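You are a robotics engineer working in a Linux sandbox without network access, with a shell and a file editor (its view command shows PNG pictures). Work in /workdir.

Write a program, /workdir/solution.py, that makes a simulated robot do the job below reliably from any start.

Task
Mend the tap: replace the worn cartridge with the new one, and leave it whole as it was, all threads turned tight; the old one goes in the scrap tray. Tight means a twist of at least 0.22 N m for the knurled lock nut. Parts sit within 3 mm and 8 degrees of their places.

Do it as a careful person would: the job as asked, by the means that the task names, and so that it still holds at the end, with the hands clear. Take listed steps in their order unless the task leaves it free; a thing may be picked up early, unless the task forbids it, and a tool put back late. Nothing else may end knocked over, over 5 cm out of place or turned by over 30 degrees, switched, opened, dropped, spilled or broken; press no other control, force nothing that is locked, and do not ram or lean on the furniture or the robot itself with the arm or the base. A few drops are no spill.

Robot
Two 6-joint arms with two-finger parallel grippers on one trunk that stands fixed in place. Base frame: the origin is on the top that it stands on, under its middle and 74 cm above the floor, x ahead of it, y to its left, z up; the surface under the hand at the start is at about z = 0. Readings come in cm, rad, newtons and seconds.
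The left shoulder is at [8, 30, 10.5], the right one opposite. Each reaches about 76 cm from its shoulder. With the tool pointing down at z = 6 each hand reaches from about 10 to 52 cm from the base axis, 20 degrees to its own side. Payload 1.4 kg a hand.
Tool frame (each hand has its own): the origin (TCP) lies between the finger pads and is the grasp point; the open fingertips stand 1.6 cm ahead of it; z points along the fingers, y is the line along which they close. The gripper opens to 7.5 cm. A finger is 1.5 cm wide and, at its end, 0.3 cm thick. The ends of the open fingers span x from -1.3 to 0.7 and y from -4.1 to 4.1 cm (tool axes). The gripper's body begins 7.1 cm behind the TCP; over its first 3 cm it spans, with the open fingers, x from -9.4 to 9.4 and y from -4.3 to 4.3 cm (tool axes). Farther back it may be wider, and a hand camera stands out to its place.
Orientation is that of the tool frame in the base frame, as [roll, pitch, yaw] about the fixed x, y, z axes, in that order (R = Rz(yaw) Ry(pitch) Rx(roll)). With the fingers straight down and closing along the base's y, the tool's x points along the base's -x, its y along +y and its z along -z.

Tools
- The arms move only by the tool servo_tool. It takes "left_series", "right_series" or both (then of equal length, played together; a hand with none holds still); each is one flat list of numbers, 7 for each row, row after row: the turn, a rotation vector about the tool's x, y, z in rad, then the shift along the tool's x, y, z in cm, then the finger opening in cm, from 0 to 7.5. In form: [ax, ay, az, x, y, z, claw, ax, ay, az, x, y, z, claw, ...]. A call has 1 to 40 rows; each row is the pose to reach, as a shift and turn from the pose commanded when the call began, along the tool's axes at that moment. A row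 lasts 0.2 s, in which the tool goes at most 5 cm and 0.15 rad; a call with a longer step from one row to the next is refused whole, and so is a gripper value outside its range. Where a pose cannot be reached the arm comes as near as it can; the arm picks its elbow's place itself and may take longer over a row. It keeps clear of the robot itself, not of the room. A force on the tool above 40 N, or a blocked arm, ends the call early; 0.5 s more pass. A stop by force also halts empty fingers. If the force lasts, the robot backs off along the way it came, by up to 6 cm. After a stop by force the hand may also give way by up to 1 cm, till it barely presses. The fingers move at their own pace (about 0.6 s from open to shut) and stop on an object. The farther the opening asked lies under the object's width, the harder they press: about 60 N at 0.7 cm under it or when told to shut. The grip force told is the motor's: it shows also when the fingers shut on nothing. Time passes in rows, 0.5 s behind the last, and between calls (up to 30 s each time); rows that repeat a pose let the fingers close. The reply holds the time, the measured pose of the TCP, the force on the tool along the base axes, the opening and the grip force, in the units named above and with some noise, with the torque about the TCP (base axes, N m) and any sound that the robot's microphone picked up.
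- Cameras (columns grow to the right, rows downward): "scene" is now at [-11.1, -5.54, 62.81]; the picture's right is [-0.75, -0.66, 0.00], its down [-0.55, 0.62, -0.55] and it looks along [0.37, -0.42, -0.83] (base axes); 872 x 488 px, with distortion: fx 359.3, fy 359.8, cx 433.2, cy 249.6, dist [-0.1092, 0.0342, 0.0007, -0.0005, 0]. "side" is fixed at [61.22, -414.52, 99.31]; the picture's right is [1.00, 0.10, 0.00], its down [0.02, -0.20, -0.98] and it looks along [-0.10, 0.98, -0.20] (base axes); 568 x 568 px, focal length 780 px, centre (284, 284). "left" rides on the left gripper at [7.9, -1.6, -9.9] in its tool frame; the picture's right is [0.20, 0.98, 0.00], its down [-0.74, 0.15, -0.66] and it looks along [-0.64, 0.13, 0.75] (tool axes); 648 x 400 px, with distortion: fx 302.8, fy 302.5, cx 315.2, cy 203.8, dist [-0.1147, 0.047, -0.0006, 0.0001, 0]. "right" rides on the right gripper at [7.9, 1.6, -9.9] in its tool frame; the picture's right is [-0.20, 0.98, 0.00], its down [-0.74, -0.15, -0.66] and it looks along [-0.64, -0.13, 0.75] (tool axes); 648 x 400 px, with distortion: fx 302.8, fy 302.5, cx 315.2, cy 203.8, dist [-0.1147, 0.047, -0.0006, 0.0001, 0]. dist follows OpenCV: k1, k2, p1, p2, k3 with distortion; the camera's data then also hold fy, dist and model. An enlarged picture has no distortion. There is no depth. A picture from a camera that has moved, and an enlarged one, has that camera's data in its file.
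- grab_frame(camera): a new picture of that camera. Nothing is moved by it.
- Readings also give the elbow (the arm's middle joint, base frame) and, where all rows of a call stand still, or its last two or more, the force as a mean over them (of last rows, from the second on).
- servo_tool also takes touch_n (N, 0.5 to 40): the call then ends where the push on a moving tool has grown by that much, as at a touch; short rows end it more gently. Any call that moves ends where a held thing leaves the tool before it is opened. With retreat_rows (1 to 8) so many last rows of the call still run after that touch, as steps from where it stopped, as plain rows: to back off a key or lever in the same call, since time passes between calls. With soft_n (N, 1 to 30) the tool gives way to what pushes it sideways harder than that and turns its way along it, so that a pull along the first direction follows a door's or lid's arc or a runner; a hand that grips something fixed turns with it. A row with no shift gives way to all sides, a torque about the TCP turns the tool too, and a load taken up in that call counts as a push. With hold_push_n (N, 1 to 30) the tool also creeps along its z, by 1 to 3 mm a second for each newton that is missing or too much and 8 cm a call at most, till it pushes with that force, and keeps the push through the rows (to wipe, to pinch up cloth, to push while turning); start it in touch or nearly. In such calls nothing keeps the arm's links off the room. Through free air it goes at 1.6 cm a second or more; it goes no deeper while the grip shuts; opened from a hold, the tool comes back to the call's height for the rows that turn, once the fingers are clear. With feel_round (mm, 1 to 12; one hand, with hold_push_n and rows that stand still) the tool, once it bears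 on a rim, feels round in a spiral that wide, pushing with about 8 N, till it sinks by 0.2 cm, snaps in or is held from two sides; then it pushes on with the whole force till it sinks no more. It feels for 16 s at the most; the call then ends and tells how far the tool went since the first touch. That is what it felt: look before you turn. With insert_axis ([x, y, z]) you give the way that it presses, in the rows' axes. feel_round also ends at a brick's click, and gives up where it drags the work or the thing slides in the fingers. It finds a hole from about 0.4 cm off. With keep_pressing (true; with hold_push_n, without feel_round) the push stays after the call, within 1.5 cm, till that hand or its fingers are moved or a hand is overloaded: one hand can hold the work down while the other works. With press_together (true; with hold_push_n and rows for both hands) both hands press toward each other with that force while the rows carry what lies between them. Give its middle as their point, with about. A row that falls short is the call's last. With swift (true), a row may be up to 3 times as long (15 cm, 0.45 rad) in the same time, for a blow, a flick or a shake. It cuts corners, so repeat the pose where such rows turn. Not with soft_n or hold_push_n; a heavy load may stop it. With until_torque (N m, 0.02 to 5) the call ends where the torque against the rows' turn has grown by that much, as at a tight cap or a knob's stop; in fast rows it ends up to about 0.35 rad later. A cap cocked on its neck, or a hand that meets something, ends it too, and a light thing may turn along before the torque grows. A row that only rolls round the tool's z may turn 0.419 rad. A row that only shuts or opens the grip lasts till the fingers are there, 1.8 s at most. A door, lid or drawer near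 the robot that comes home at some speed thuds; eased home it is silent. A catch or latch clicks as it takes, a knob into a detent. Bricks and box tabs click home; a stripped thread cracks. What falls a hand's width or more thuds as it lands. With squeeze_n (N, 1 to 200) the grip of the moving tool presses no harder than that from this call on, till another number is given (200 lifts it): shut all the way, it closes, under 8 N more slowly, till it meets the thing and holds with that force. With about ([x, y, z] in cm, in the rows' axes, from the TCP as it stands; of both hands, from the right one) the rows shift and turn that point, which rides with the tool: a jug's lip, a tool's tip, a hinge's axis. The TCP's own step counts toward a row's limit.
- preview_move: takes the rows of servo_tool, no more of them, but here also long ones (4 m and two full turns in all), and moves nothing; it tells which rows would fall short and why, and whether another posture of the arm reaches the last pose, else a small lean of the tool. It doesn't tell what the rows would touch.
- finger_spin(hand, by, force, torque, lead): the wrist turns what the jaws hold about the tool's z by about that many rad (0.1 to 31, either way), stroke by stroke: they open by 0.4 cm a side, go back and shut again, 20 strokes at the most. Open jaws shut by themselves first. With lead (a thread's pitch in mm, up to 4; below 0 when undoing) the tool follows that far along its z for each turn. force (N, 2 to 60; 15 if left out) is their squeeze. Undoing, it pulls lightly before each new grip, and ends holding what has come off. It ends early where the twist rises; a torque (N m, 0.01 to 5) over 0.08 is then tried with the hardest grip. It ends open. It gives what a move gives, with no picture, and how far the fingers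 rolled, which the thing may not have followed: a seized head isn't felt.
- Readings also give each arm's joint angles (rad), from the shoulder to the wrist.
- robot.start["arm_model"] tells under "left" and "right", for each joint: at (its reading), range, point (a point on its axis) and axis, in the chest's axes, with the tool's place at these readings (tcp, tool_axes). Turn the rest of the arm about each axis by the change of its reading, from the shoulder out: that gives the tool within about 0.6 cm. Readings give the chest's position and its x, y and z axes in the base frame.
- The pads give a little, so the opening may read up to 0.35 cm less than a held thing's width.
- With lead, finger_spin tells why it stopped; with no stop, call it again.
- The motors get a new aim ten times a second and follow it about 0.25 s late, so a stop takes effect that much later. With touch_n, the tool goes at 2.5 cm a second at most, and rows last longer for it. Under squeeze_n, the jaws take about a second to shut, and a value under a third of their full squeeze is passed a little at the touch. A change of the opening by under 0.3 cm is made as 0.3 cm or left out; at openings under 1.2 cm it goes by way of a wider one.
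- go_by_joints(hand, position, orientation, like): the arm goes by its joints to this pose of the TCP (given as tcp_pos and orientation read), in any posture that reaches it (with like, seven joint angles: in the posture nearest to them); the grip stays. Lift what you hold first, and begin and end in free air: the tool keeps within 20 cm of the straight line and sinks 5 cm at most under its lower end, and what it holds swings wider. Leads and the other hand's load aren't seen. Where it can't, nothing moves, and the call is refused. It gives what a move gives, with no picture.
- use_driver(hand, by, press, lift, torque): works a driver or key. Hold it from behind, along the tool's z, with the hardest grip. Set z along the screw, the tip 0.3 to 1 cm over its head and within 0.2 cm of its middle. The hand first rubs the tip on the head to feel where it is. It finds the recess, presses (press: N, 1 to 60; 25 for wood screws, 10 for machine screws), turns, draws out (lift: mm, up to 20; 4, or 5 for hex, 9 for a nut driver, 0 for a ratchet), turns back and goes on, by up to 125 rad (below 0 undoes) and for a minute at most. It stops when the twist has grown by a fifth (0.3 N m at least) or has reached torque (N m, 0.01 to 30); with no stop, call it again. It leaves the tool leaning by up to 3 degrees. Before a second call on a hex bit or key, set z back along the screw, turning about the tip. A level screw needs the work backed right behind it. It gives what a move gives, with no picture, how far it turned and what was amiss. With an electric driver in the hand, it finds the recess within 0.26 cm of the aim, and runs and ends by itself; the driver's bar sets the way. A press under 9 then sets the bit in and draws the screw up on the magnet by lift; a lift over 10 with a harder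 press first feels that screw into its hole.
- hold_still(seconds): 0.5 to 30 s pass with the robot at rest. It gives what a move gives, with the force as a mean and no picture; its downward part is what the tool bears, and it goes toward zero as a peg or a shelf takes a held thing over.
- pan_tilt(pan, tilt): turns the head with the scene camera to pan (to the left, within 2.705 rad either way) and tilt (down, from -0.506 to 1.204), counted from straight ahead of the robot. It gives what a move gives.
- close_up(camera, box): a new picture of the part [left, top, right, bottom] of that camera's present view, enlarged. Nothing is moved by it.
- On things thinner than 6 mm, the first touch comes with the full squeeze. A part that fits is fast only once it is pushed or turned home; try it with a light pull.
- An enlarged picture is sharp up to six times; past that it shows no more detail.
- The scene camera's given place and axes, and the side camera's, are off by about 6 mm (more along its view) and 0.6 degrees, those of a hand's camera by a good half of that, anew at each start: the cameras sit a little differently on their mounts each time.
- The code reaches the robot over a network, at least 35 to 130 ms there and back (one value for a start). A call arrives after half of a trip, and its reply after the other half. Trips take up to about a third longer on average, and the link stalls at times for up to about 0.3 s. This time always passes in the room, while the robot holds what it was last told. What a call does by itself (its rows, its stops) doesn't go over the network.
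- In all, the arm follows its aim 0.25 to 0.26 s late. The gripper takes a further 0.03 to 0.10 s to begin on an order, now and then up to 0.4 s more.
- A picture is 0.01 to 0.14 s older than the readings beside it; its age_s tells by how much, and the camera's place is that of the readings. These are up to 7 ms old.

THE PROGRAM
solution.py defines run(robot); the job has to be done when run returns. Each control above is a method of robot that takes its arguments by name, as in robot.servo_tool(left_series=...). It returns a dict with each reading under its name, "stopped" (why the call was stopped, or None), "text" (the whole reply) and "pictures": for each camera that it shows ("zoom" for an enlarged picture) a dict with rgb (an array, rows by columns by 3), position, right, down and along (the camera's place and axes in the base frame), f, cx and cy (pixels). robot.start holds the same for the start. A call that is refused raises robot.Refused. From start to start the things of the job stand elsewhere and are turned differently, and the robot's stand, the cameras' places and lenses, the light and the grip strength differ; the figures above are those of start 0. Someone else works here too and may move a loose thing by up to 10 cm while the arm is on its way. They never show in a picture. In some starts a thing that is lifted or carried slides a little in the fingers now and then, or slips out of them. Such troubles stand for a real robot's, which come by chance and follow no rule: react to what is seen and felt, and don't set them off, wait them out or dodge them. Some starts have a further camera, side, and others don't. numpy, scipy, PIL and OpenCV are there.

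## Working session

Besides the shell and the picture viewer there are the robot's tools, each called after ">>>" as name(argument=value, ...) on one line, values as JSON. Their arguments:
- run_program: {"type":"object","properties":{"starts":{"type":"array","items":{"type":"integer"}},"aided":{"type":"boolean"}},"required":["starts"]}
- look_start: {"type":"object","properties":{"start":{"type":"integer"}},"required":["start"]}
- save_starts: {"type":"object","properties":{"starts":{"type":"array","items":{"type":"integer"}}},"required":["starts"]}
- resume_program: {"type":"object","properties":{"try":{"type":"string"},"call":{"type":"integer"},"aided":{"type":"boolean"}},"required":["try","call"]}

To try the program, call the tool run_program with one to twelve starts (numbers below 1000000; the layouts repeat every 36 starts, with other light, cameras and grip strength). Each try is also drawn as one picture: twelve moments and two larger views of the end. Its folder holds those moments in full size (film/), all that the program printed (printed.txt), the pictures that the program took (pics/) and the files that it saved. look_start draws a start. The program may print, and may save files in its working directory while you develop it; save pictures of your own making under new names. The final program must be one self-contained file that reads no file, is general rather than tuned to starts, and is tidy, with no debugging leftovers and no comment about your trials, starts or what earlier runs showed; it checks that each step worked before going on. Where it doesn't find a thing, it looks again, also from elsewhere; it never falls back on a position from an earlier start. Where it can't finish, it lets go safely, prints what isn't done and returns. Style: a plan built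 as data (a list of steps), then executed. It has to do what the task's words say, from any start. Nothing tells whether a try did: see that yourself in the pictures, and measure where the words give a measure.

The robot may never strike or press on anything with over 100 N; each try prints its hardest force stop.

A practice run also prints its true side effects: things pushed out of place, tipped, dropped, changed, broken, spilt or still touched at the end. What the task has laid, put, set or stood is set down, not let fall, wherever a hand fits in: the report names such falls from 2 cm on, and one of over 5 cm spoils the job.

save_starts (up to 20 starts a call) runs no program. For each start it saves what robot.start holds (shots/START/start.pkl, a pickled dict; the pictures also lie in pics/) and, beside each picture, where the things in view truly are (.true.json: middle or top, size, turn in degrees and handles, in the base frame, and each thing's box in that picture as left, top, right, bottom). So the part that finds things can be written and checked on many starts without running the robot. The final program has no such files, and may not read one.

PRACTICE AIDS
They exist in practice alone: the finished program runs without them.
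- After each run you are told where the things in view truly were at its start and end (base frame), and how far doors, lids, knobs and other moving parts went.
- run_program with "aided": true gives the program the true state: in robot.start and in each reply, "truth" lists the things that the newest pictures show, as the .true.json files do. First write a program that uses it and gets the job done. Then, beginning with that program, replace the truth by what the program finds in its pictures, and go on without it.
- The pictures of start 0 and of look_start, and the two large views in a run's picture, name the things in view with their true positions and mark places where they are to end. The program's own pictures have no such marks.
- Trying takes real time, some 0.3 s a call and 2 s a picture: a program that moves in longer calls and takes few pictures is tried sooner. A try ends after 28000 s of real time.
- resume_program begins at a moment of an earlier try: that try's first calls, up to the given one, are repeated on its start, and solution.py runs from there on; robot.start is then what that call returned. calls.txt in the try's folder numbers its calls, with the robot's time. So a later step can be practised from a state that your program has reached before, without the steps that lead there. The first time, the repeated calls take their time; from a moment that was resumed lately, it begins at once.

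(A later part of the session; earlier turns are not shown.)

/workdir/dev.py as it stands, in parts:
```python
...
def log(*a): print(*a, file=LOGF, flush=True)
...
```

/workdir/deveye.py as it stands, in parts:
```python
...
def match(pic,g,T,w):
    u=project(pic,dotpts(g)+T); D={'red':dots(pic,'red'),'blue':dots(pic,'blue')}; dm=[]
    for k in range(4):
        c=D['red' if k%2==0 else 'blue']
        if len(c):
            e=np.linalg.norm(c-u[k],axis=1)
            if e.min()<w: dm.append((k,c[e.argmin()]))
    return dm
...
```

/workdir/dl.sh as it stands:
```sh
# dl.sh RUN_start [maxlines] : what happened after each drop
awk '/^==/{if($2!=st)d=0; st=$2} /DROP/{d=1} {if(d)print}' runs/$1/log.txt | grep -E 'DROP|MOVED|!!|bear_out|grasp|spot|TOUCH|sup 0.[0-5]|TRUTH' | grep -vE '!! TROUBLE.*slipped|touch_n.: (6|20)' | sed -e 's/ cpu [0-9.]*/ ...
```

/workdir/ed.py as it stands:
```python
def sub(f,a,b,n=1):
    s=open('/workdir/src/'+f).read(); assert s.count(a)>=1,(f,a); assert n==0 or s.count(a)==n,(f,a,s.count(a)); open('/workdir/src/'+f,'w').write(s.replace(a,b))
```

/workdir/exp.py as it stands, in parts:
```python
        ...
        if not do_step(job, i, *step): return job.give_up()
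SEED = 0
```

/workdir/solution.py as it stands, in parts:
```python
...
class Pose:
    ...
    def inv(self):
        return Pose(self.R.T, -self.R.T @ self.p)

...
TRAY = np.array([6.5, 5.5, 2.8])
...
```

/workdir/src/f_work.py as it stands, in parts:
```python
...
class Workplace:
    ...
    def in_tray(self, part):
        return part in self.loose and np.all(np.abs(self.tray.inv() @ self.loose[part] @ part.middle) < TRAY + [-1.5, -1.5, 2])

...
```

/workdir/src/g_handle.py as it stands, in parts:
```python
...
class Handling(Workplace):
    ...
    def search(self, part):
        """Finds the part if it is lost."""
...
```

>>> run_program(starts=[1080,1081,1082,1085,1086,1088,1089,1092,1093,1096,1098,1099], aided=true)

```text
start 1080: the program ran to its end; ended at 553 s after 353 calls; force stops 0; side effects: none; picture: runs/040_start1080/film.png
truly, at the start (base frame, cm): new cartridge middle [33.4, -18.2, 3.8], turned 48.0 degrees; chrome dome cover middle [23.5, -10.0, 7.5], turned -90.0 degrees; tap lever middle [19.9, -10.0, 11.3], turned -90.0 degrees; scrap tray top [28.3, -34.1, 0.4], turned -109.0 degrees; scrap tray middle [28.3, -34.1, 1.4], turned -109.0 degrees; shower head carton middle [50.0, 42.0, 4.0], turned -99.0 degrees; cartridge carton middle [58.0, -41.0, 4.8], turned -99.0 degrees; leaflet middle [53.1, 3.1, 13.3], turned -79.0 degrees; shower hose carton middle [52.0, -62.0, 3.0], turned -99.0 degrees
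truly, at the end (base frame, cm): new cartridge middle [23.5, -10.0, 7.4], turned 90.0 degrees; chrome dome cover middle [23.5, -10.0, 7.5], turned -124.0 degrees; tap lever middle [19.9, -10.0, 11.3], turned -90.0 degrees; worn cartridge middle [28.6, -34.2, 4.2], turned -107.0 degrees; scrap tray top [28.3, -34.1, 0.4], turned -109.0 degrees; shower head carton middle [50.0, 42.0, 4.0], turned -99.0 degrees; scrap tray middle [28.3, -34.1, 1.4], turned -109.0 degrees; leaflet middle [53.1, 3.1, 13.3], turned -79.0 degrees; shower hose carton middle [52.0, -62.0, 3.0], turned -99.0 degrees; cartridge carton middle [58.0, -41.0, 4.8], turned -99.0 degrees

start 1081: the program ran to its end; ended at 552 s after 339 calls; force stops 0; side effects: none; picture: runs/040_start1081/film.png
truly, at the start (base frame, cm): new cartridge middle [34.4, -18.8, 3.8], turned -64.0 degrees; chrome dome cover middle [23.5, -10.0, 7.5], turned -90.0 degrees; tap lever middle [19.9, -10.0, 11.3], turned -90.0 degrees; scrap tray top [36.9, -31.8, 0.4], turned -25.0 degrees; scrap tray middle [36.9, -31.8, 1.4], turned -25.0 degrees; shower head carton middle [50.0, 42.0, 4.0], turned -99.0 degrees; cartridge carton middle [58.0, -41.0, 4.8], turned -99.0 degrees; leaflet middle [58.8, -3.0, 13.3], turned -88.0 degrees; shower hose carton middle [52.0, -62.0, 3.0], turned -99.0 degrees
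truly, at the end (base frame, cm): new cartridge middle [23.4, -10.0, 7.4], turned -90.0 degrees; chrome dome cover middle [23.5, -10.0, 7.5], turned -98.0 degrees; tap lever middle [19.9, -10.0, 11.3], turned -90.0 degrees; worn cartridge middle [37.0, -31.9, 4.2], turned -83.0 degrees; scrap tray top [36.9, -31.8, 0.4], turned -25.0 degrees; shower head carton middle [50.0, 42.0, 4.0], turned -99.0 degrees; scrap tray middle [36.9, -31.8, 1.4], turned -25.0 degrees; shower hose carton middle [52.0, -62.0, 3.0], turned -99.0 degrees; cartridge carton middle [58.0, -41.0, 4.8], turned -99.0 degrees; leaflet middle [58.8, -3.0, 13.3], turned -88.0 degrees

start 1082: the program ran to its end; ended at 561 s after 343 calls; force stops 0; side effects: none; picture: runs/040_start1082/film.png
truly, at the start (base frame, cm): new cartridge middle [34.8, -18.6, 3.8], turned -72.0 degrees; chrome dome cover middle [23.5, -10.0, 7.5], turned -90.0 degrees; tap lever middle [19.9, -10.0, 11.3], turned -90.0 degrees; shower head carton middle [50.0, 42.0, 4.0], turned -99.0 degrees; cartridge carton middle [58.0, -41.0, 4.8], turned -99.0 degrees; scrap tray middle [21.0, -41.4, 1.4], turned -63.0 degrees; leaflet middle [56.6, -0.8, 13.3], turned -85.0 degrees; shower hose carton middle [52.0, -62.0, 3.0], turned -99.0 degrees
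truly, at the end (base frame, cm): new cartridge middle [23.5, -10.0, 7.4], turned -90.0 degrees; chrome dome cover middle [23.5, -10.0, 7.5], turned -100.0 degrees; tap lever middle [19.9, -9.9, 11.3], turned -91.0 degrees; worn cartridge middle [20.4, -41.3, 4.2], turned -82.0 degrees; scrap tray top [21.0, -41.4, 0.4], turned -63.0 degrees; scrap tray middle [21.0, -41.4, 1.4], turned -63.0 degrees; shower head carton middle [50.0, 42.0, 4.0], turned -99.0 degrees; leaflet middle [56.6, -0.8, 13.3], turned -85.0 degrees; shower hose carton middle [52.0, -62.0, 3.0], turned -99.0 degrees; cartridge carton middle [58.0, -41.0, 4.8], turned -99.0 degrees

start 1085: the program ran to its end; ended at 537 s after 347 calls; force stops 0; side effects: none; picture: runs/040_start1085/film.png
truly, at the start (base frame, cm): new cartridge middle [28.2, -39.2, 3.8], turned -141.0 degrees; chrome dome cover middle [23.5, -20.0, 7.5], turned -90.0 degrees; tap lever middle [19.9, -20.0, 11.3], turned -90.0 degrees; scrap tray top [14.5, -53.4, 0.4], turned -62.0 degrees; shower head carton middle [50.0, 32.0, 4.0], turned -99.0 degrees; leaflet middle [57.4, -21.1, 13.3], turned -102.0 degrees; cartridge carton middle [58.0, -51.0, 4.8], turned -99.0 degrees; scrap tray middle [14.5, -53.4, 1.4], turned -62.0 degrees
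truly, at the end (base frame, cm): new cartridge middle [23.5, -20.0, 7.4], turned -90.0 degrees; chrome dome cover middle [23.5, -20.0, 7.5], turned -82.0 degrees; tap lever middle [19.9, -20.0, 11.3], turned -90.0 degrees; worn cartridge middle [14.3, -53.8, 4.2], turned 165.0 degrees; scrap tray top [14.5, -53.4, 0.4], turned -62.0 degrees; shower head carton middle [50.0, 32.0, 4.0], turned -99.0 degrees; scrap tray middle [14.5, -53.4, 1.4], turned -62.0 degrees; cartridge carton middle [58.0, -51.0, 4.8], turned -99.0 degrees; shower hose carton middle [52.0, -72.0, 3.0], turned -99.0 degrees; leaflet middle [57.4, -21.1, 13.3], turned -102.0 degrees

start 1086: the program ran to its end; ended at 588 s after 352 calls; force stops 0; side effects: none; picture: runs/040_start1086/film.png
truly, at the start (base frame, cm): new cartridge middle [34.7, -16.3, 3.8], turned -139.0 degrees; chrome dome cover middle [23.5, -10.0, 7.5], turned -90.0 degrees; tap lever middle [19.9, -10.0, 11.3], turned -90.0 degrees; scrap tray top [39.3, -38.8, 0.4], turned -100.0 degrees; scrap tray middle [39.3, -38.8, 1.4], turned -100.0 degrees; shower head carton middle [50.0, 42.0, 4.0], turned -99.0 degrees; cartridge carton middle [58.0, -41.0, 4.8], turned -99.0 degrees; leaflet middle [58.5, -4.2, 13.3], turned -78.0 degrees; shower hose carton middle [52.0, -62.0, 3.0], turned -99.0 degrees
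truly, at the end (base frame, cm): new cartridge middle [23.5, -9.9, 7.4], turned -90.0 degrees; chrome dome cover middle [23.5, -10.0, 7.5], turned -101.0 degrees; tap lever middle [19.9, -10.0, 11.3], turned -90.0 degrees; worn cartridge middle [39.5, -39.4, 4.2], turned -110.0 degrees; scrap tray top [39.3, -38.8, 0.4], turned -100.0 degrees; shower head carton middle [50.0, 42.0, 4.0], turned -99.0 degrees; scrap tray middle [39.3, -38.8, 1.4], turned -100.0 degrees; shower hose carton middle [52.0, -62.0, 3.0], turned -99.0 degrees; cartridge carton middle [58.0, -41.0, 4.8], turned -99.0 degrees; leaflet middle [58.5, -4.2, 13.3], turned -78.0 degrees

start 1088: the program ran to its end; ended at 538 s after 343 calls; force stops 0; side effects: none; picture: runs/040_start1088/film.png
truly, at the start (base frame, cm): new cartridge middle [34.9, -24.4, 3.8], turned 130.0 degrees; chrome dome cover middle [23.5, -20.0, 7.5], turned -90.0 degrees; tap lever middle [19.9, -20.0, 11.3], turned -90.0 degrees; scrap tray top [14.6, -53.4, 0.4], turned -53.0 degrees; shower head carton middle [50.0, 32.0, 4.0], turned -99.0 degrees; leaflet middle [58.2, -7.4, 13.3], turned -101.0 degrees; cartridge carton middle [58.0, -51.0, 4.8], turned -99.0 degrees; scrap tray middle [14.6, -53.4, 1.4], turned -53.0 degrees
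truly, at the end (base frame, cm): new cartridge middle [23.5, -20.0, 7.4], turned 90.0 degrees; chrome dome cover middle [23.5, -20.0, 7.5], turned -84.0 degrees; tap lever middle [19.9, -20.0, 11.3], turned -90.0 degrees; worn cartridge middle [14.2, -53.5, 4.2], turned 178.0 degrees; scrap tray top [14.6, -53.4, 0.4], turned -53.0 degrees; shower head carton middle [50.0, 32.0, 4.0], turned -99.0 degrees; scrap tray middle [14.6, -53.4, 1.4], turned -53.0 degrees; cartridge carton middle [58.0, -51.0, 4.8], turned -99.0 degrees; leaflet middle [58.2, -7.4, 13.3], turned -101.0 degrees; shower hose carton middle [52.0, -72.0, 3.0], turned -99.0 degrees

start 1089: the program ran to its end; ended at 603 s after 367 calls; force stops 0; side effects: none; picture: runs/040_start1089/film.png
truly, at the start (base frame, cm): new cartridge middle [34.5, -34.0, 3.8], turned -8.0 degrees; chrome dome cover middle [23.5, -10.0, 7.5], turned -90.0 degrees; tap lever middle [19.9, -10.0, 11.3], turned -90.0 degrees; scrap tray top [23.4, -34.6, 0.4], turned -96.0 degrees; shower head carton middle [50.0, 42.0, 4.0], turned -99.0 degrees; scrap tray middle [23.4, -34.6, 1.4], turned -96.0 degrees; cartridge carton middle [58.0, -41.0, 4.8], turned -99.0 degrees; leaflet middle [52.9, -6.9, 13.3], turned -82.0 degrees; shower hose carton middle [52.0, -62.0, 3.0], turned -99.0 degrees
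truly, at the end (base frame, cm): new cartridge middle [23.5, -10.0, 7.4], turned -90.0 degrees; chrome dome cover middle [23.5, -10.0, 7.5], turned -92.0 degrees; tap lever middle [19.9, -10.0, 11.3], turned -90.0 degrees; worn cartridge middle [23.4, -34.4, 4.2], turned -43.0 degrees; scrap tray top [23.4, -34.6, 0.4], turned -96.0 degrees; shower head carton middle [50.0, 42.0, 4.0], turned -99.0 degrees; scrap tray middle [23.4, -34.6, 1.4], turned -96.0 degrees; shower hose carton middle [52.0, -62.0, 3.0], turned -99.0 degrees; cartridge carton middle [58.0, -41.0, 4.8], turned -99.0 degrees; leaflet middle [52.9, -6.9, 13.3], turned -82.0 degrees

start 1092: the program ran to its end; ended at 601 s after 367 calls; force stops 0; side effects: none; picture: runs/040_start1092/film.png
truly, at the start (base frame, cm): new cartridge middle [38.4, -8.6, 3.8], turned -19.0 degrees; chrome dome cover middle [23.5, -10.0, 7.5], turned -90.0 degrees; tap lever middle [19.9, -10.0, 11.3], turned -90.0 degrees; scrap tray top [31.9, -36.6, 0.4], turned -91.0 degrees; scrap tray middle [31.9, -36.6, 1.4], turned -91.0 degrees; shower head carton middle [50.0, 42.0, 4.0], turned -99.0 degrees; cartridge carton middle [58.0, -41.0, 4.8], turned -99.0 degrees; leaflet middle [55.6, -12.2, 13.3], turned -81.0 degrees; shower hose carton middle [52.0, -62.0, 3.0], turned -99.0 degrees
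truly, at the end (base frame, cm): new cartridge middle [23.5, -10.0, 7.4], turned -90.0 degrees; chrome dome cover middle [23.5, -10.0, 7.5], turned -99.0 degrees; tap lever middle [19.9, -10.0, 11.3], turned -90.0 degrees; worn cartridge middle [32.5, -37.0, 4.2], turned -111.0 degrees; scrap tray top [31.9, -36.6, 0.4], turned -91.0 degrees; shower head carton middle [50.0, 42.0, 4.0], turned -99.0 degrees; scrap tray middle [31.9, -36.6, 1.4], turned -91.0 degrees; shower hose carton middle [52.0, -62.0, 3.0], turned -99.0 degrees; cartridge carton middle [58.0, -41.0, 4.8], turned -99.0 degrees; leaflet middle [55.6, -12.2, 13.3], turned -81.0 degrees

start 1093: the program ran to its end; ended at 606 s after 406 calls; force stops 0; side effects: none; picture: runs/040_start1093/film.png
truly, at the start (base frame, cm): new cartridge middle [14.2, -0.7, 3.8], turned -174.0 degrees; chrome dome cover middle [23.5, -10.0, 7.5], turned -90.0 degrees; tap lever middle [19.9, -10.0, 11.3], turned -90.0 degrees; scrap tray top [25.8, -33.0, 0.4], turned -67.0 degrees; shower head carton middle [50.0, 42.0, 4.0], turned -99.0 degrees; leaflet middle [53.5, -9.7, 13.3], turned -105.0 degrees; scrap tray middle [25.8, -33.0, 1.4], turned -67.0 degrees; cartridge carton middle [58.0, -41.0, 4.8], turned -99.0 degrees; shower hose carton middle [52.0, -62.0, 3.0], turned -99.0 degrees
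truly, at the end (base frame, cm): new cartridge middle [23.5, -10.0, 7.4], turned 91.0 degrees; chrome dome cover middle [23.5, -10.0, 7.5], turned -73.0 degrees; tap lever middle [19.9, -10.0, 11.3], turned -91.0 degrees; worn cartridge middle [25.6, -33.1, 4.2], turned -71.0 degrees; scrap tray top [25.8, -33.0, 0.4], turned -67.0 degrees; shower head carton middle [50.0, 42.0, 4.0], turned -99.0 degrees; scrap tray middle [25.8, -33.0, 1.4], turned -67.0 degrees; shower hose carton middle [52.0, -62.0, 3.0], turned -99.0 degrees; cartridge carton middle [58.0, -41.0, 4.8], turned -99.0 degrees; leaflet middle [53.5, -9.7, 13.3], turned -105.0 degrees

start 1096: the program ran to its end; ended at 545 s after 339 calls; force stops 0; side effects: none; picture: runs/040_start1096/film.png
truly, at the start (base frame, cm): new cartridge middle [34.2, -17.2, 3.8], turned -153.0 degrees; chrome dome cover middle [23.5, -10.0, 7.5], turned -90.0 degrees; tap lever middle [19.9, -10.0, 11.3], turned -90.0 degrees; scrap tray top [29.8, -37.0, 0.4], turned 145.0 degrees; scrap tray middle [29.8, -37.0, 1.4], turned 145.0 degrees; shower head carton middle [50.0, 42.0, 4.0], turned -99.0 degrees; cartridge carton middle [58.0, -41.0, 4.8], turned -99.0 degrees; leaflet middle [54.7, -3.6, 13.3], turned -94.0 degrees; shower hose carton middle [52.0, -62.0, 3.0], turned -99.0 degrees
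truly, at the end (base frame, cm): new cartridge middle [23.5, -10.0, 7.4], turned -90.0 degrees; chrome dome cover middle [23.5, -10.0, 7.5], turned -91.0 degrees; tap lever middle [19.9, -10.0, 11.3], turned -90.0 degrees; worn cartridge middle [30.1, -37.1, 4.2], turned -94.0 degrees; scrap tray top [29.8, -37.0, 0.4], turned 145.0 degrees; shower head carton middle [50.0, 42.0, 4.0], turned -99.0 degrees; scrap tray middle [29.8, -37.0, 1.4], turned 145.0 degrees; shower hose carton middle [52.0, -62.0, 3.0], turned -99.0 degrees; cartridge carton middle [58.0, -41.0, 4.8], turned -99.0 degrees; leaflet middle [54.7, -3.6, 13.3], turned -94.0 degrees

start 1098: the program ran to its end; ended at 1026 s after 740 calls; force stops 0; side effects: none; picture: runs/040_start1098/film.png
truly, at the start (base frame, cm): new cartridge middle [29.1, 13.3, 3.8], turned 166.0 degrees; chrome dome cover middle [13.5, 10.0, 7.5], turned -90.0 degrees; tap lever middle [9.9, 10.0, 11.3], turned -90.0 degrees; scrap tray top [15.4, -11.9, 0.4], turned -109.0 degrees; cartridge carton middle [48.0, -21.0, 4.8], turned -99.0 degrees; shower hose carton middle [42.0, -42.0, 3.0], turned -99.0 degrees; leaflet middle [52.2, 8.9, 13.3], turned -89.0 degrees; scrap tray middle [15.4, -11.9, 1.4], turned -109.0 degrees; shower head carton middle [40.0, 62.0, 4.0], turned -99.0 degrees
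truly, at the end (base frame, cm): chrome dome cover middle [13.5, 10.0, 7.5], turned -84.0 degrees; tap lever middle [9.9, 10.0, 11.3], turned -90.0 degrees; worn cartridge middle [16.0, -12.5, 4.2], turned -161.0 degrees; scrap tray top [15.4, -11.8, 0.4], turned -109.0 degrees; cartridge carton middle [48.0, -21.0, 4.8], turned -99.0 degrees; shower hose carton middle [42.0, -42.0, 3.0], turned -99.0 degrees; shower head carton middle [40.0, 62.0, 4.0], turned -99.0 degrees; scrap tray middle [15.4, -11.8, 1.4], turned -109.0 degrees; leaflet middle [52.2, 8.9, 13.3], turned -89.0 degrees
trouble: put the worn cartridge in the scrap tray the worn cartridge doesn't get into the scrap tray
trouble: put the worn cartridge in the scrap tray something is in the way of the worn cartridge
trouble: put the worn cartridge in the scrap tray the worn cartridge doesn't get into the scrap tray

start 1099: the program ran to its end; ended at 559 s after 341 calls; force stops 0; side effects: none; picture: runs/040_start1099/film.png
truly, at the start (base frame, cm): new cartridge middle [11.8, -13.6, 3.8], turned 75.0 degrees; chrome dome cover middle [23.5, -10.0, 7.5], turned -90.0 degrees; tap lever middle [19.9, -10.0, 11.3], turned -90.0 degrees; scrap tray top [27.2, -43.4, 0.4], turned -121.0 degrees; shower head carton middle [50.0, 42.0, 4.0], turned -99.0 degrees; scrap tray middle [27.2, -43.4, 1.4], turned -121.0 degrees; cartridge carton middle [58.0, -41.0, 4.8], turned -99.0 degrees; leaflet middle [50.0, 1.8, 13.3], turned -101.0 degrees; shower hose carton middle [52.0, -62.0, 3.0], turned -99.0 degrees
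truly, at the end (base frame, cm): new cartridge middle [23.5, -10.0, 7.4], turned 90.0 degrees; chrome dome cover middle [23.5, -10.0, 7.5], turned -93.0 degrees; tap lever middle [19.9, -10.0, 11.3], turned -90.0 degrees; worn cartridge middle [27.1, -44.0, 4.2], turned -128.0 degrees; scrap tray top [27.2, -43.4, 0.4], turned -121.0 degrees; scrap tray middle [27.2, -43.4, 1.4], turned -121.0 degrees; shower head carton middle [50.0, 42.0, 4.0], turned -99.0 degrees; leaflet middle [50.0, 1.8, 13.3], turned -101.0 degrees; shower hose carton middle [52.0, -62.0, 3.0], turned -99.0 degrees; cartridge carton middle [58.0, -41.0, 4.8], turned -99.0 degrees
```

```bash
cd /workdir; for d in runs/040_*; do echo "$d $(grep -E 'TRUTH (lock nut|red ring)' $d/log.txt | tail -2 | sed -e 's/.*TRUE//' | tr '\n' ' ') Tz $(awk '/^== 13/{f=1} /^== 14/{f=0} f' $d/log.txt | grep -oE 'Tz [-0-9.]+' | cut -d' ' -f2 | sort -g | tail -1) snaps $(grep -c "snap" $d/log.txt) moved $(grep -c MOVED $d/log.txt)"; done; awk '/^== 11/{f=1} /^== 12/{f=0} f' runs/040_start1098/log.txt | grep -E "==|!!|spot|laid|MOVED|bear_out|grasp|TOUCH|blocked|leant|reach" | sed -e 's/ cpu [0-9.]*//' -e 's/  */ /g' -e 's/; the commanded.*//' | cut -c1-170 | head -70
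```

```text
runs/040_start1080  [23.5, -10.0, 6.7] yaw -150.0 tilt 0  [23.4, -10.0, 7.9] yaw -92.0 tilt 0  Tz 0.69 snaps 2 moved 0
runs/040_start1081  [23.5, -10.0, 6.7] yaw -135.0 tilt 0  [23.5, -10.0, 7.9] yaw -73.0 tilt 0  Tz 0.68 snaps 2 moved 0
runs/040_start1082  [23.5, -10.0, 6.7] yaw -118.0 tilt 0  [23.6, -10.1, 7.9] yaw -93.0 tilt 0  Tz 0.67 snaps 2 moved 0
runs/040_start1085  [23.5, -20.0, 6.7] yaw -109.0 tilt 0  [23.5, -20.1, 7.9] yaw -89.0 tilt 0  Tz 0.67 snaps 2 moved 0
runs/040_start1086  [23.5, -10.0, 6.7] yaw -163.0 tilt 0  [23.5, -9.9, 7.9] yaw -91.0 tilt 0  Tz 0.69 snaps 2 moved 0
runs/040_start1088  [23.5, -20.0, 6.7] yaw -76.0 tilt 0  [23.5, -20.0, 7.9] yaw -97.0 tilt 0  Tz 0.65 snaps 2 moved 0
runs/040_start1089  [23.5, -10.0, 6.7] yaw 27.0 tilt 0  [23.5, -10.0, 7.9] yaw -90.0 tilt 0  Tz 0.67 snaps 2 moved 1
runs/040_start1092  [23.5, -10.0, 6.7] yaw 115.0 tilt 0  [23.5, -10.0, 7.9] yaw -91.0 tilt 0  Tz 0.65 snaps 2 moved 0
runs/040_start1093  [23.5, -10.0, 6.7] yaw -58.0 tilt 0  [23.5, -9.9, 7.9] yaw -92.0 tilt 0  Tz 0.66 snaps 2 moved 1
runs/040_start1096  [23.5, -10.0, 6.7] yaw 132.0 tilt 0  [23.4, -10.0, 7.9] yaw -96.0 tilt 0  Tz 0.63 snaps 2 moved 0
runs/040_start1098  [13.5, 10.0, 6.7] yaw 66.0 tilt 0  [13.5, 10.0, 7.9] yaw -95.0 tilt 0  Tz 0.61 snaps 2 moved 4
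runs/040_start1099  [23.5, -10.0, 6.7] yaw -134.0 tilt 0  [23.5, -10.0, 7.9] yaw -96.0 tilt 0  Tz 0.61 snaps 2 moved 0
== 11 put the worn cartridge in the scrap tray 0 call 134 real 535
 spot worn cartridge at [ 16. -11. 0.4] r 43 swivel 0.60 lean [0. 0.] part tilt 0 room 2.7
139 t255 n21 [ 2.3 -22.33 6.98] yaw-0.71 tilt [ 0.4 -0.5] F [ 2.9 -9.3 1.6] Tz 0.02 w 2.27 40.9 {'touch_n': 6} row 4 (left hand): TOUCH
140 t257 n18 [ 2.34 -22.17 6.39] yaw-0.71 tilt [ 0.2 -0.1] F [-0.9 1.3 -1.1] Tz -0.02 w 2.27 40.8 {'touch_n': 9} row 8 (left hand): TOUCH
141 t258 n14 [ 2.42 -22.41 6.39] yaw-0.71 tilt [ 0.3 -0.4] F [-1.1 1.2 -0.9] Tz -0.01 w 2.27 41.3 {'touch_n': 9} row 3 (left hand): TOUCH
142 t259 n14 [ 2.41 -22.4 6.39] yaw-0.71 tilt [ 0.4 -0.5] F [ 3.1 -7.1 4.4] Tz 0.01 w 2.27 40.8 {'touch_n': 9} row 1 (left hand): TOUCH
143 t260 n14 [ 2.41 -22.54 6.51] yaw-0.71 tilt [ 0.4 -0.6] F [-3.7 10. -2.6] Tz 0.06 w 2.27 41.0 {'touch_n': 9} row 3 (left hand): TOUCH
 laid {'worn cartridge': 'TRUE [16.3, -12.4, 4.2] yaw -124.0 tilt 0'}
 grasp worn cartridge at [ 16.3 -11.75 6.92] swivel 0.62 lean [-0. -0.] grip angle 0
 grasp worn cartridge at [ 16.38 -11.73 6.89] swivel 0.62 lean [ 0. -0.] grip angle 0
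156 t273 n2 [ 2.59 -22.67 7.43] yaw-0.69 tilt [ 0.5 -1.3] F [ 1.4 -3.7 2.2] Tz 0.0 w 4.37 0.0 {'touch_n': 8} row 2 (left hand): TOUCH
 grasp worn cartridge at [ 16.4 -11.72 6.89] swivel 1.04 lean [ 0. -0.] grip angle 0
 grasp worn cartridge at [ 16.5 -11.72 6.88] swivel 1.04 lean [-0. -0.] grip angle 0
 spot worn cartridge at [ 16.34 -10.56 0.4 ] r 43 swivel 0.60 lean [ 0. -0.] part tilt 0 room 2.7
177 t299 n21 [ 2.46 -22.17 7.69] yaw-0.70 tilt [ 0.3 -1.1] F [-2.7 8.2 -2.9] Tz 0.02 w 2.26 40.9 {'touch_n': 6} row 5 (left hand): TOUCH
178 t302 n19 [ 2.48 -22.06 6.84] yaw-0.70 tilt [ 0.3 -0.6] F [-3.4 9.8 -2.5] Tz 0.0 w 2.26 41.4 {'touch_n': 9} row 10 (left hand): TOUCH
179 t303 n14 [ 2.54 -22.2 6.85] yaw-0.70 tilt [ 0.3 -0.6] F [-3.6 9.9 -2.8] Tz 0.05 w 2.26 41.0 {'touch_n': 9} row 4 (left hand): TOUCH
180 t305 n14 [ 2.47 -22.19 6.78] yaw-0.70 tilt [ 0.3 -0.6] F [-4.2 10.9 -2.9] Tz 0.05 w 2.26 41.3 {'touch_n': 9} row 6 (left hand): TOUCH
181 t307 n13 [ 2.51 -22.31 6.85] yaw-0.70 tilt [ 0.4 -0.4] F [-3.4 11. -3.6] Tz 0.06 w 2.26 40.7 {'touch_n': 6} row 4 (left hand): TOUCH
 laid {'worn cartridge': 'TRUE [16.3, -12.0, 4.2] yaw -148.0 tilt 0'}
 grasp worn cartridge at [ 16.38 -11.42 6.94] swivel 0.61 lean [ 0. -0.] grip angle 0
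 grasp worn cartridge at [ 16.5 -11.36 6.85] swivel 0.63 lean [ 0. -0.] grip angle 0
 spot worn cartridge at [ 16.34 -11.06 0.4 ] r 43 swivel 0.60 lean [-1. 0.] part tilt 0 room 2.7
204 t332 n21 [ 2.88 -22.2 7.48] yaw-0.70 tilt [ 0.8 -1. ] F [-4.1 9.6 -3.7] Tz 0.0 w 2.27 41.2 {'touch_n': 6} row 8 (left hand): TOUCH
205 t334 n17 [ 2.81 -21.93 6.91] yaw-0.70 tilt [ 0.4 -0.3] F [-1. 1.8 -0.1] Tz 0.02 w 2.27 41.4 {'touch_n': 9} row 8 (left hand): TOUCH
206 t336 n13 [ 2.94 -22.22 6.88] yaw-0.70 tilt [ 0.6 -0.5] F [-3.6 9.5 -2.2] Tz -0.02 w 2.27 41.5 {'touch_n': 6} row 5 (left hand): TOUCH
 laid {'worn cartridge': 'TRUE [16.6, -12.0, 4.2] yaw -149.0 tilt 0'}
 grasp worn cartridge at [ 16.7 -11.37 6.91] swivel 0.58 lean [ 0. -0.] grip angle 0
 grasp worn cartridge at [ 16.68 -11.38 6.87] swivel 0.58 lean [ 0. -0.] grip angle 0
219 t349 n3 [ 2.85 -22.21 7.56] yaw-0.72 tilt [ 0.6 -0.6] F [ 1. 0.6 -2.5] Tz 0.0 w 4.37 0.1 {'touch_n': 8} row 3 (left hand): TOUCH
 grasp worn cartridge at [ 16.58 -11.44 6.84] swivel 1.00 lean [ 0. -0.] grip angle 0
 grasp worn cartridge at [ 16.78 -11.37 6.87] swivel 0.97 lean [ 0. -0.] grip angle 0
 spot worn cartridge at [ 16.5 -12. 0.4] r 44 swivel 0.90 lean [-0. -0.] part tilt 0 room 2.7
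239 t376 n21 [ 2.23 -22.48 6.84] yaw-0.40 tilt [ 0.2 -0.4] F [-1.5 3.5 -1.3] Tz 0.04 w 2.26 41.5 {'touch_n': 6} row 11 (left hand): TOUCH
240 t377 n13 [ 2.24 -22.55 6.84] yaw-0.40 tilt [ 0.3 -0.6] F [-2.4 7.9 -2.5] Tz 0.02 w 2.26 41.0 {'touch_n': 6} row 4 (left hand): TOUCH
 laid {'worn cartridge': 'TRUE [16.1, -12.3, 4.2] yaw -153.0 tilt 0'}
!! TROUBLE the worn cartridge doesn't get into the scrap tray
== 11 put the worn cartridge in the scrap tray 1 call 244 real 809
 grasp worn cartridge at [ 16.08 -11.72 6.92] swivel 0.84 lean [-0. -0.] grip angle 0
 grasp worn cartridge at [ 16.02 -11.75 6.9 ] swivel 0.84 lean [-0. -0.] grip angle 0
 spot worn cartridge at [ 16.34 -10.56 0.4 ] r 43 swivel 0.60 lean [-0. 0.] part tilt 0 room 2.6
263 t404 n21 [ 2.48 -21.93 7.25] yaw-0.70 tilt [ 0.3 -0.4] F [-1.6 6.3 -2.7] Tz 0.03 w 2.26 41.3 {'touch_n': 6} row 7 (left hand): TOUCH
264 t406 n16 [ 2.45 -21.8 6.91] yaw-0.70 tilt [0.1 0. ] F [-0.9 4.2 -0.7] Tz 0.01 w 2.26 41.4 {'touch_n': 9} row 5 (left hand): TOUCH
265 t407 n13 [ 2.38 -21.9 6.89] yaw-0.71 tilt [ 0.3 -0.2] F [-2.6 6.4 -1.8] Tz 0.0 w 2.26 41.5 {'touch_n': 6} row 5 (left hand): TOUCH
 laid {'worn cartridge': 'TRUE [16.2, -11.7, 4.2] yaw -166.0 tilt 0'}
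 grasp worn cartridge at [ 16.28 -11.06 6.89] swivel 0.62 lean [ 0. -0.] grip angle 0
 grasp worn cartridge at [ 16.4 -11.05 6.92] swivel 0.62 lean [-0. -0.] grip angle 0
278 t420 n3 [ 2.57 -22.12 7.75] yaw-0.69 tilt [ 0.7 -1. ] F [-1.9 6.6 -2.9] Tz 0.02 w 4.45 0.0 {'touch_n': 8} row 3 (left hand): TOUCH
 grasp worn cartridge at [ 16.31 -11.05 6.86] swivel 1.10 lean [ 0. -0.] grip angle 0
 grasp worn cartridge at [ 16.42 -11.03 6.86] swivel 1.02 lean [-0. -0.] grip angle 0
 spot worn cartridge at [ 16. -12. 0.4] r 44 swivel 1.20 lean [-1. 0.] part tilt 0 room 2.7
298 t445 n21 [ 2.14 -21.94 6.86] yaw-0.12 tilt [-0.6 1. ] F [-1.9 5.4 -2.6] Tz 0.05 w 2.26 41.6 {'touch_n': 6} row 12 (left hand): TOUCH
299 t446 n13 [ 2.06 -21.95 6.85] yaw-0.12 tilt [-0.6 1. ] F [-1.2 2.6 -1.7] Tz 0.0 w 2.26 41.1 {'touch_n': 6} row 2 (left hand): TOUCH
 laid {'worn cartridge': 'TRUE [15.8, -11.8, 4.2] yaw -156.0 tilt 0'}
 grasp worn cartridge at [ 15.81 -11.15 6.86] swivel 1.20 lean [-0. -0.] grip angle 0
 grasp worn cartridge at [ 15.81 -11.16 6.84] swivel 1.20 lean [-0. -0.] grip angle 0
 spot worn cartridge at [ 16.34 -10.06 0.4 ] r 42 swivel 0.30 lean [-0. -0.] part tilt 0 room 2.4
321 t472 n15 [ 2.6 -21.98 7.64] yaw-1.00 tilt [ 0.9 -2. ] F [ 2.3 -7.3 1.6] Tz 0.02 w 2.26 41.2 {'touch_n': 11} row 15 (left hand): TOUCH
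!! TROUBLE something is in the way of the worn cartridge
== 11 put the worn cartridge in the scrap tray 2 call 322 real 1010
 spot worn cartridge at [ 16. -12. 0.4] r 44 swivel 1.20 lean [-0. -0.] part tilt 0 room 2.7
327 t485 n21 [ 2.54 -21.91 6.75] yaw-0.12 tilt [ 0.7 -0.1] F [-3.3 8.1 -2.9] Tz 0.01 w 2.26 41.5 {'touch_n': 6} row 13 (left hand): TOUCH
328 t486 n13 [ 2.49 -22.04 6.74] yaw-0.12 tilt [ 0.6 -0.3] F [-3.2 8.9 -2. ] Tz -0.03 w 2.26 40.7 {'touch_n': 6} row 4 (left hand): TOUCH
 laid {'worn cartridge': 'TRUE [16.3, -11.8, 4.2] yaw -156.0 tilt 0'}
 grasp worn cartridge at [ 16.36 -11.18 6.86] swivel 1.19 lean [-0. -0.] grip angle 0
 grasp worn cartridge at [ 16.47 -11.16 6.88] swivel 1.19 lean [-0. -0.] grip angle 0
 spot worn cartridge at [ 16.76 -10.03 0.4 ] r 42 swivel 0.30 lean [-1. -1.] part tilt 0 room 2.4
351 t512 n21 [ 2.47 -21.98 7.11] yaw-1.00 tilt [ 1.5 -0.9] F [ 4. -10.7 1. ] Tz -0.02 w 2.26 41.7 {'touch_n': 6} row 6 (left hand): TOUCH
352 t514 n15 [ 2.52 -22.34 7.49] yaw-1.00 tilt [ 1.7 -1.5] F [-2.3 10.9 -2.5] Tz 0.0 w 2.26 41.3 {'touch_n': 9} row 3 (left hand): TOUCH
353 t515 n17 [ 2.56 -22.14 7.17] yaw-1.00 tilt [ 1.5 -1.1] F [-4.2 10.5 -2.5] Tz -0.01 w 2.26 41.0 {'touch_n': 9} row 4 (left hand): TOUCH
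```

```bash
cd /workdir; python3 - <<'E'
import re,glob,collections
import numpy as np
grip={'lever':2.2,'dome':1.95,'red':1.75,'lock':1.85,'worn':5.35}
rows=[]
for f in sorted(glob.glob('runs/0[34]*/log.txt')):
    spot=None; last=None
    for l in open(f):
        m=re.match(r'\s+spot (\w+).* at \[([^\]]*)\] r (\d+) .*part tilt (\d+)',l)
        if m: spot=(m[1],float(m[2].split()[2]),int(m[3]),int(m[4])); last=None
        m=re.match(r'\d+ t\d+ n\d+ \[([^\]]*)\].*touch_n',l)
        if m and spot: last=float(m[1].split()[2])
        m=re.search(r'fit#\d+ .* sup ([\d.]+) tap \[([^\]]*)\]',l)
        if m: fz=(float(m[1]),float(m[2].split()[2]))
        if l.strip().startswith('laid') and spot and last and spot[3]==0 and spot[0] in grip and fz[0]>0.6:
            rows.append((spot[2],last-spot[1]-grip[spot[0]],fz[1]-spot[1],f[5:-8])); spot=None
a=np.array([r[:3] for r in rows])
for lo in range(15,48,3):
    k=(a[:,0]>=lo)&(a[:,0]<lo+3)
    if k.any(): print(lo,k.sum(),'tool',a[k,1].mean().round(2),a[k,1].min().round(2),a[k,1].max().round(2),'fit',a[k,2].mean().round(2),a[k,2].min().round(2),a[k,2].max().round(2))
print([r for r in rows if r[0]>=39 and '1098' not in r[3]])
E
grep -E "see#.*dq" runs/040_start1098/log.txt | head -4 | cut -c1-200;  awk '/^== 11/{f=1} /^== 12/{f=0} f' runs/040_start1098/log.txt | grep -E "==|!!|laid|MOVED|bear_out" | tail -12 | cut -c1-150
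```

```text
15 2 tool -0.01 -0.27 0.25 fit 0.06 -0.2 0.32
18 11 tool -0.09 -0.41 0.22 fit -0.01 -0.24 0.25
21 6 tool -0.08 -0.16 0.18 fit -0.04 -0.15 0.14
24 18 tool 0.06 -0.29 0.69 fit 0.08 -0.19 0.43
27 17 tool 0.1 -0.3 0.48 fit 0.16 -0.37 0.49
30 18 tool -0.01 -0.36 0.42 fit 0.02 -0.53 0.52
33 29 tool 0.15 -0.32 1.02 fit 0.15 -1.29 0.56
36 5 tool 0.15 -0.29 0.38 fit 0.28 0.03 0.52
42 16 tool 1.06 0.51 2.07 fit 0.62 0.19 0.72
[(43, 0.7000000000000002, 0.67, '034_start90'), (43, 2.0700000000000003, 0.7200000000000001, '034_start90'), (43, 0.5099999999999998, 0.18999999999999995, '034_start90')]
   see#7 True [-1.21 -3.74  1.04] [-0.24 -0.15 -0.04] dq [ 0.38 -0.46 -0.12 -2.46  2.12  1.42] [-1.18  0.41 -0.04] [  7.74  -1.52 -10.21]
   see#9 True [-0.09 -0.34 -0.26] [-0.05 -0.01  0.06] dq [ 0.6  -0.56 -0.08 -2.72  2.29  1.47] [-1.26  0.53 -0.05] [  7.74  -1.51 -10.22]
   see#11 True [ 0.38 -0.    0.41] [ 0.03  0.02 -0.08] dq [ 0.97 -0.67 -0.   -2.6   2.44  1.94] [-1.1   0.53 -0.09] [  7.73  -1.52 -10.22]
   laid {'worn cartridge': 'TRUE [15.8, -11.8, 4.2] yaw -156.0 tilt 0'}
!! TROUBLE something is in the way of the worn cartridge
== 11 put the worn cartridge in the scrap tray 2 call 322 real 1010
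   laid {'worn cartridge': 'TRUE [16.3, -11.8, 4.2] yaw -156.0 tilt 0'}
   laid {'worn cartridge': 'TRUE [16.3, -11.7, 4.2] yaw 154.0 tilt 0'}
   laid {'worn cartridge': 'TRUE [15.7, -11.8, 4.2] yaw -153.0 tilt 0'}
   laid {'worn cartridge': 'TRUE [16.5, -11.9, 4.2] yaw 159.0 tilt 0'}
!! TROUBLE the worn cartridge doesn't get into the scrap tray
== 11 put the worn cartridge in the scrap tray 3 call 410 real 1230
   laid {'worn cartridge': 'TRUE [16.1, -12.3, 4.2] yaw -168.0 tilt 0'}
   laid {'worn cartridge': 'TRUE [16.6, -11.7, 4.2] yaw -160.0 tilt 0'}
   laid {'worn cartridge': 'TRUE [16.0, -12.5, 4.2] yaw -161.0 tilt 0'}
```

```bash
cd /workdir; python3 - <<'E'
from ed import sub
sub('f_work.py', """np.all(np.abs(self.tray.inv() @ self.loose[part] @ part.middle) < TRAY + [-1.5, -1.5, 2])""",
"""np.all(np.abs(self.tray.inv() @ self.loose[part] @ part.middle)[:2] < TRAY[:2] - 1.5)""")
E
grep -n -B2 -A12 MOVED runs/040_start1093/log.txt | cut -c1-170 | head -40; grep MOVED runs/040_start1089/log.txt runs/040_start1098/log.txt; sh mk.sh exp; sed -i 's/^SEED = 0/SEED = 7/' solution.py
```

```text
304-== 15 press on the dome 0 call 277 real 1004
305-   grasp dome at [  8.48 -12.37   2.07] swivel -1.27 lean [ 0. -0.] grip angle 0 cpu 0.5
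306:   MOVED#278 chrome dome cover [8.7, -12.1, 1.7] -> [0.5, -10.7, 1.7] -84.0 0
307-278 t461 n10 [-14.77  -2.     7.69] yaw0.13 tilt [-0.9 -0. ] F [0.5 0.6 3.1] Tz 0.07 w 7.47 0.0   
308-   fit#280 dome sup 0.03 tap [-14.44  -1.55   0.66] yaw 0.6 tilt 0.1 | tool [-0.5   0.39  7.02] [1.  0.1] moved 0.78 cpu 0.1
309-   fit#281 dome sup 0.04 tap [-13.92  -0.29   1.17] yaw 1.0 tilt 0.1 | tool [-1.16  1.58  6.51] [0.9 0. ] moved 2.19 cpu 0.1
310-282 t464 n9 [-12.48   0.51  16.18] yaw0.77 tilt [-0.4  0.6] F [1.1 4.1 2.3] Tz -0.03 w 7.47 0.0   
311-   sightings#288 dome around [  8.48 -12.37   0.  ] reach 14 cpu 2.2 TRUE [0.5, -10.7, 1.7] yaw -84.0 tilt 0
312-289 t472 n25 [-9.27 -4.44 16.19] yaw2.69 tilt [1.2 3.5] F [2.5 1.5 2.6] Tz 0.07 w 7.47 0.0   
313-   see#290 True [-0.03 -0.24 -0.04] [-0.15 -0.    0.01]
314-   sightings#291 dome around [  8.48 -12.37   0.  ] reach 14 cpu 1.6 TRUE [0.5, -10.7, 1.7] yaw -84.0 tilt 0
315-       0.78*1.00 [  0.2 -11.    1.7] tilt 0 | 0.34*1.00 [ -1.5 -10.2   3. ] tilt 89 | 0.23*1.00 [  1.6 -11.4   2.6] tilt 90 | 0.22*1.00 [  1.5 -11.4   1.6] tilt 179
316-292 t476 n10 [-6.03 -0.69 16.08] yaw3.12 tilt [0.2 0.9] F [-2.6 -2.2 -2.7] Tz -0.05 w 7.47 0.1   
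317-   see#293 True [0.21 0.01 0.2 ] [-0.1   0.02 -0.02]
318-   sightings#294 dome around [  0.16 -10.97   1.66] reach 3.5 cpu 1.0 TRUE [0.5, -10.7, 1.7] yaw -84.0 tilt 0
runs/040_start1089/log.txt:   MOVED#29 tap lever [34.4, -13.0, 1.9] -> [33.9, -13.1, 1.9] -168.0 0
runs/040_start1098/log.txt:   MOVED#112 knurled lock nut [13.5, 10.0, 7.3] -> [13.4, 10.1, 7.8] 18.0 1
runs/040_start1098/log.txt:   MOVED#535 knurled lock nut [21.3, 35.2, 0.8] -> [24.1, 36.1, 0.8] 95.0 0
runs/040_start1098/log.txt:   MOVED#536 knurled lock nut [24.1, 36.1, 0.8] -> [26.7, 36.9, 0.8] 98.0 0
runs/040_start1098/log.txt:   MOVED#537 knurled lock nut [26.7, 36.9, 0.8] -> [27.9, 37.2, 0.8] 98.0 0
2328 solution.py
```

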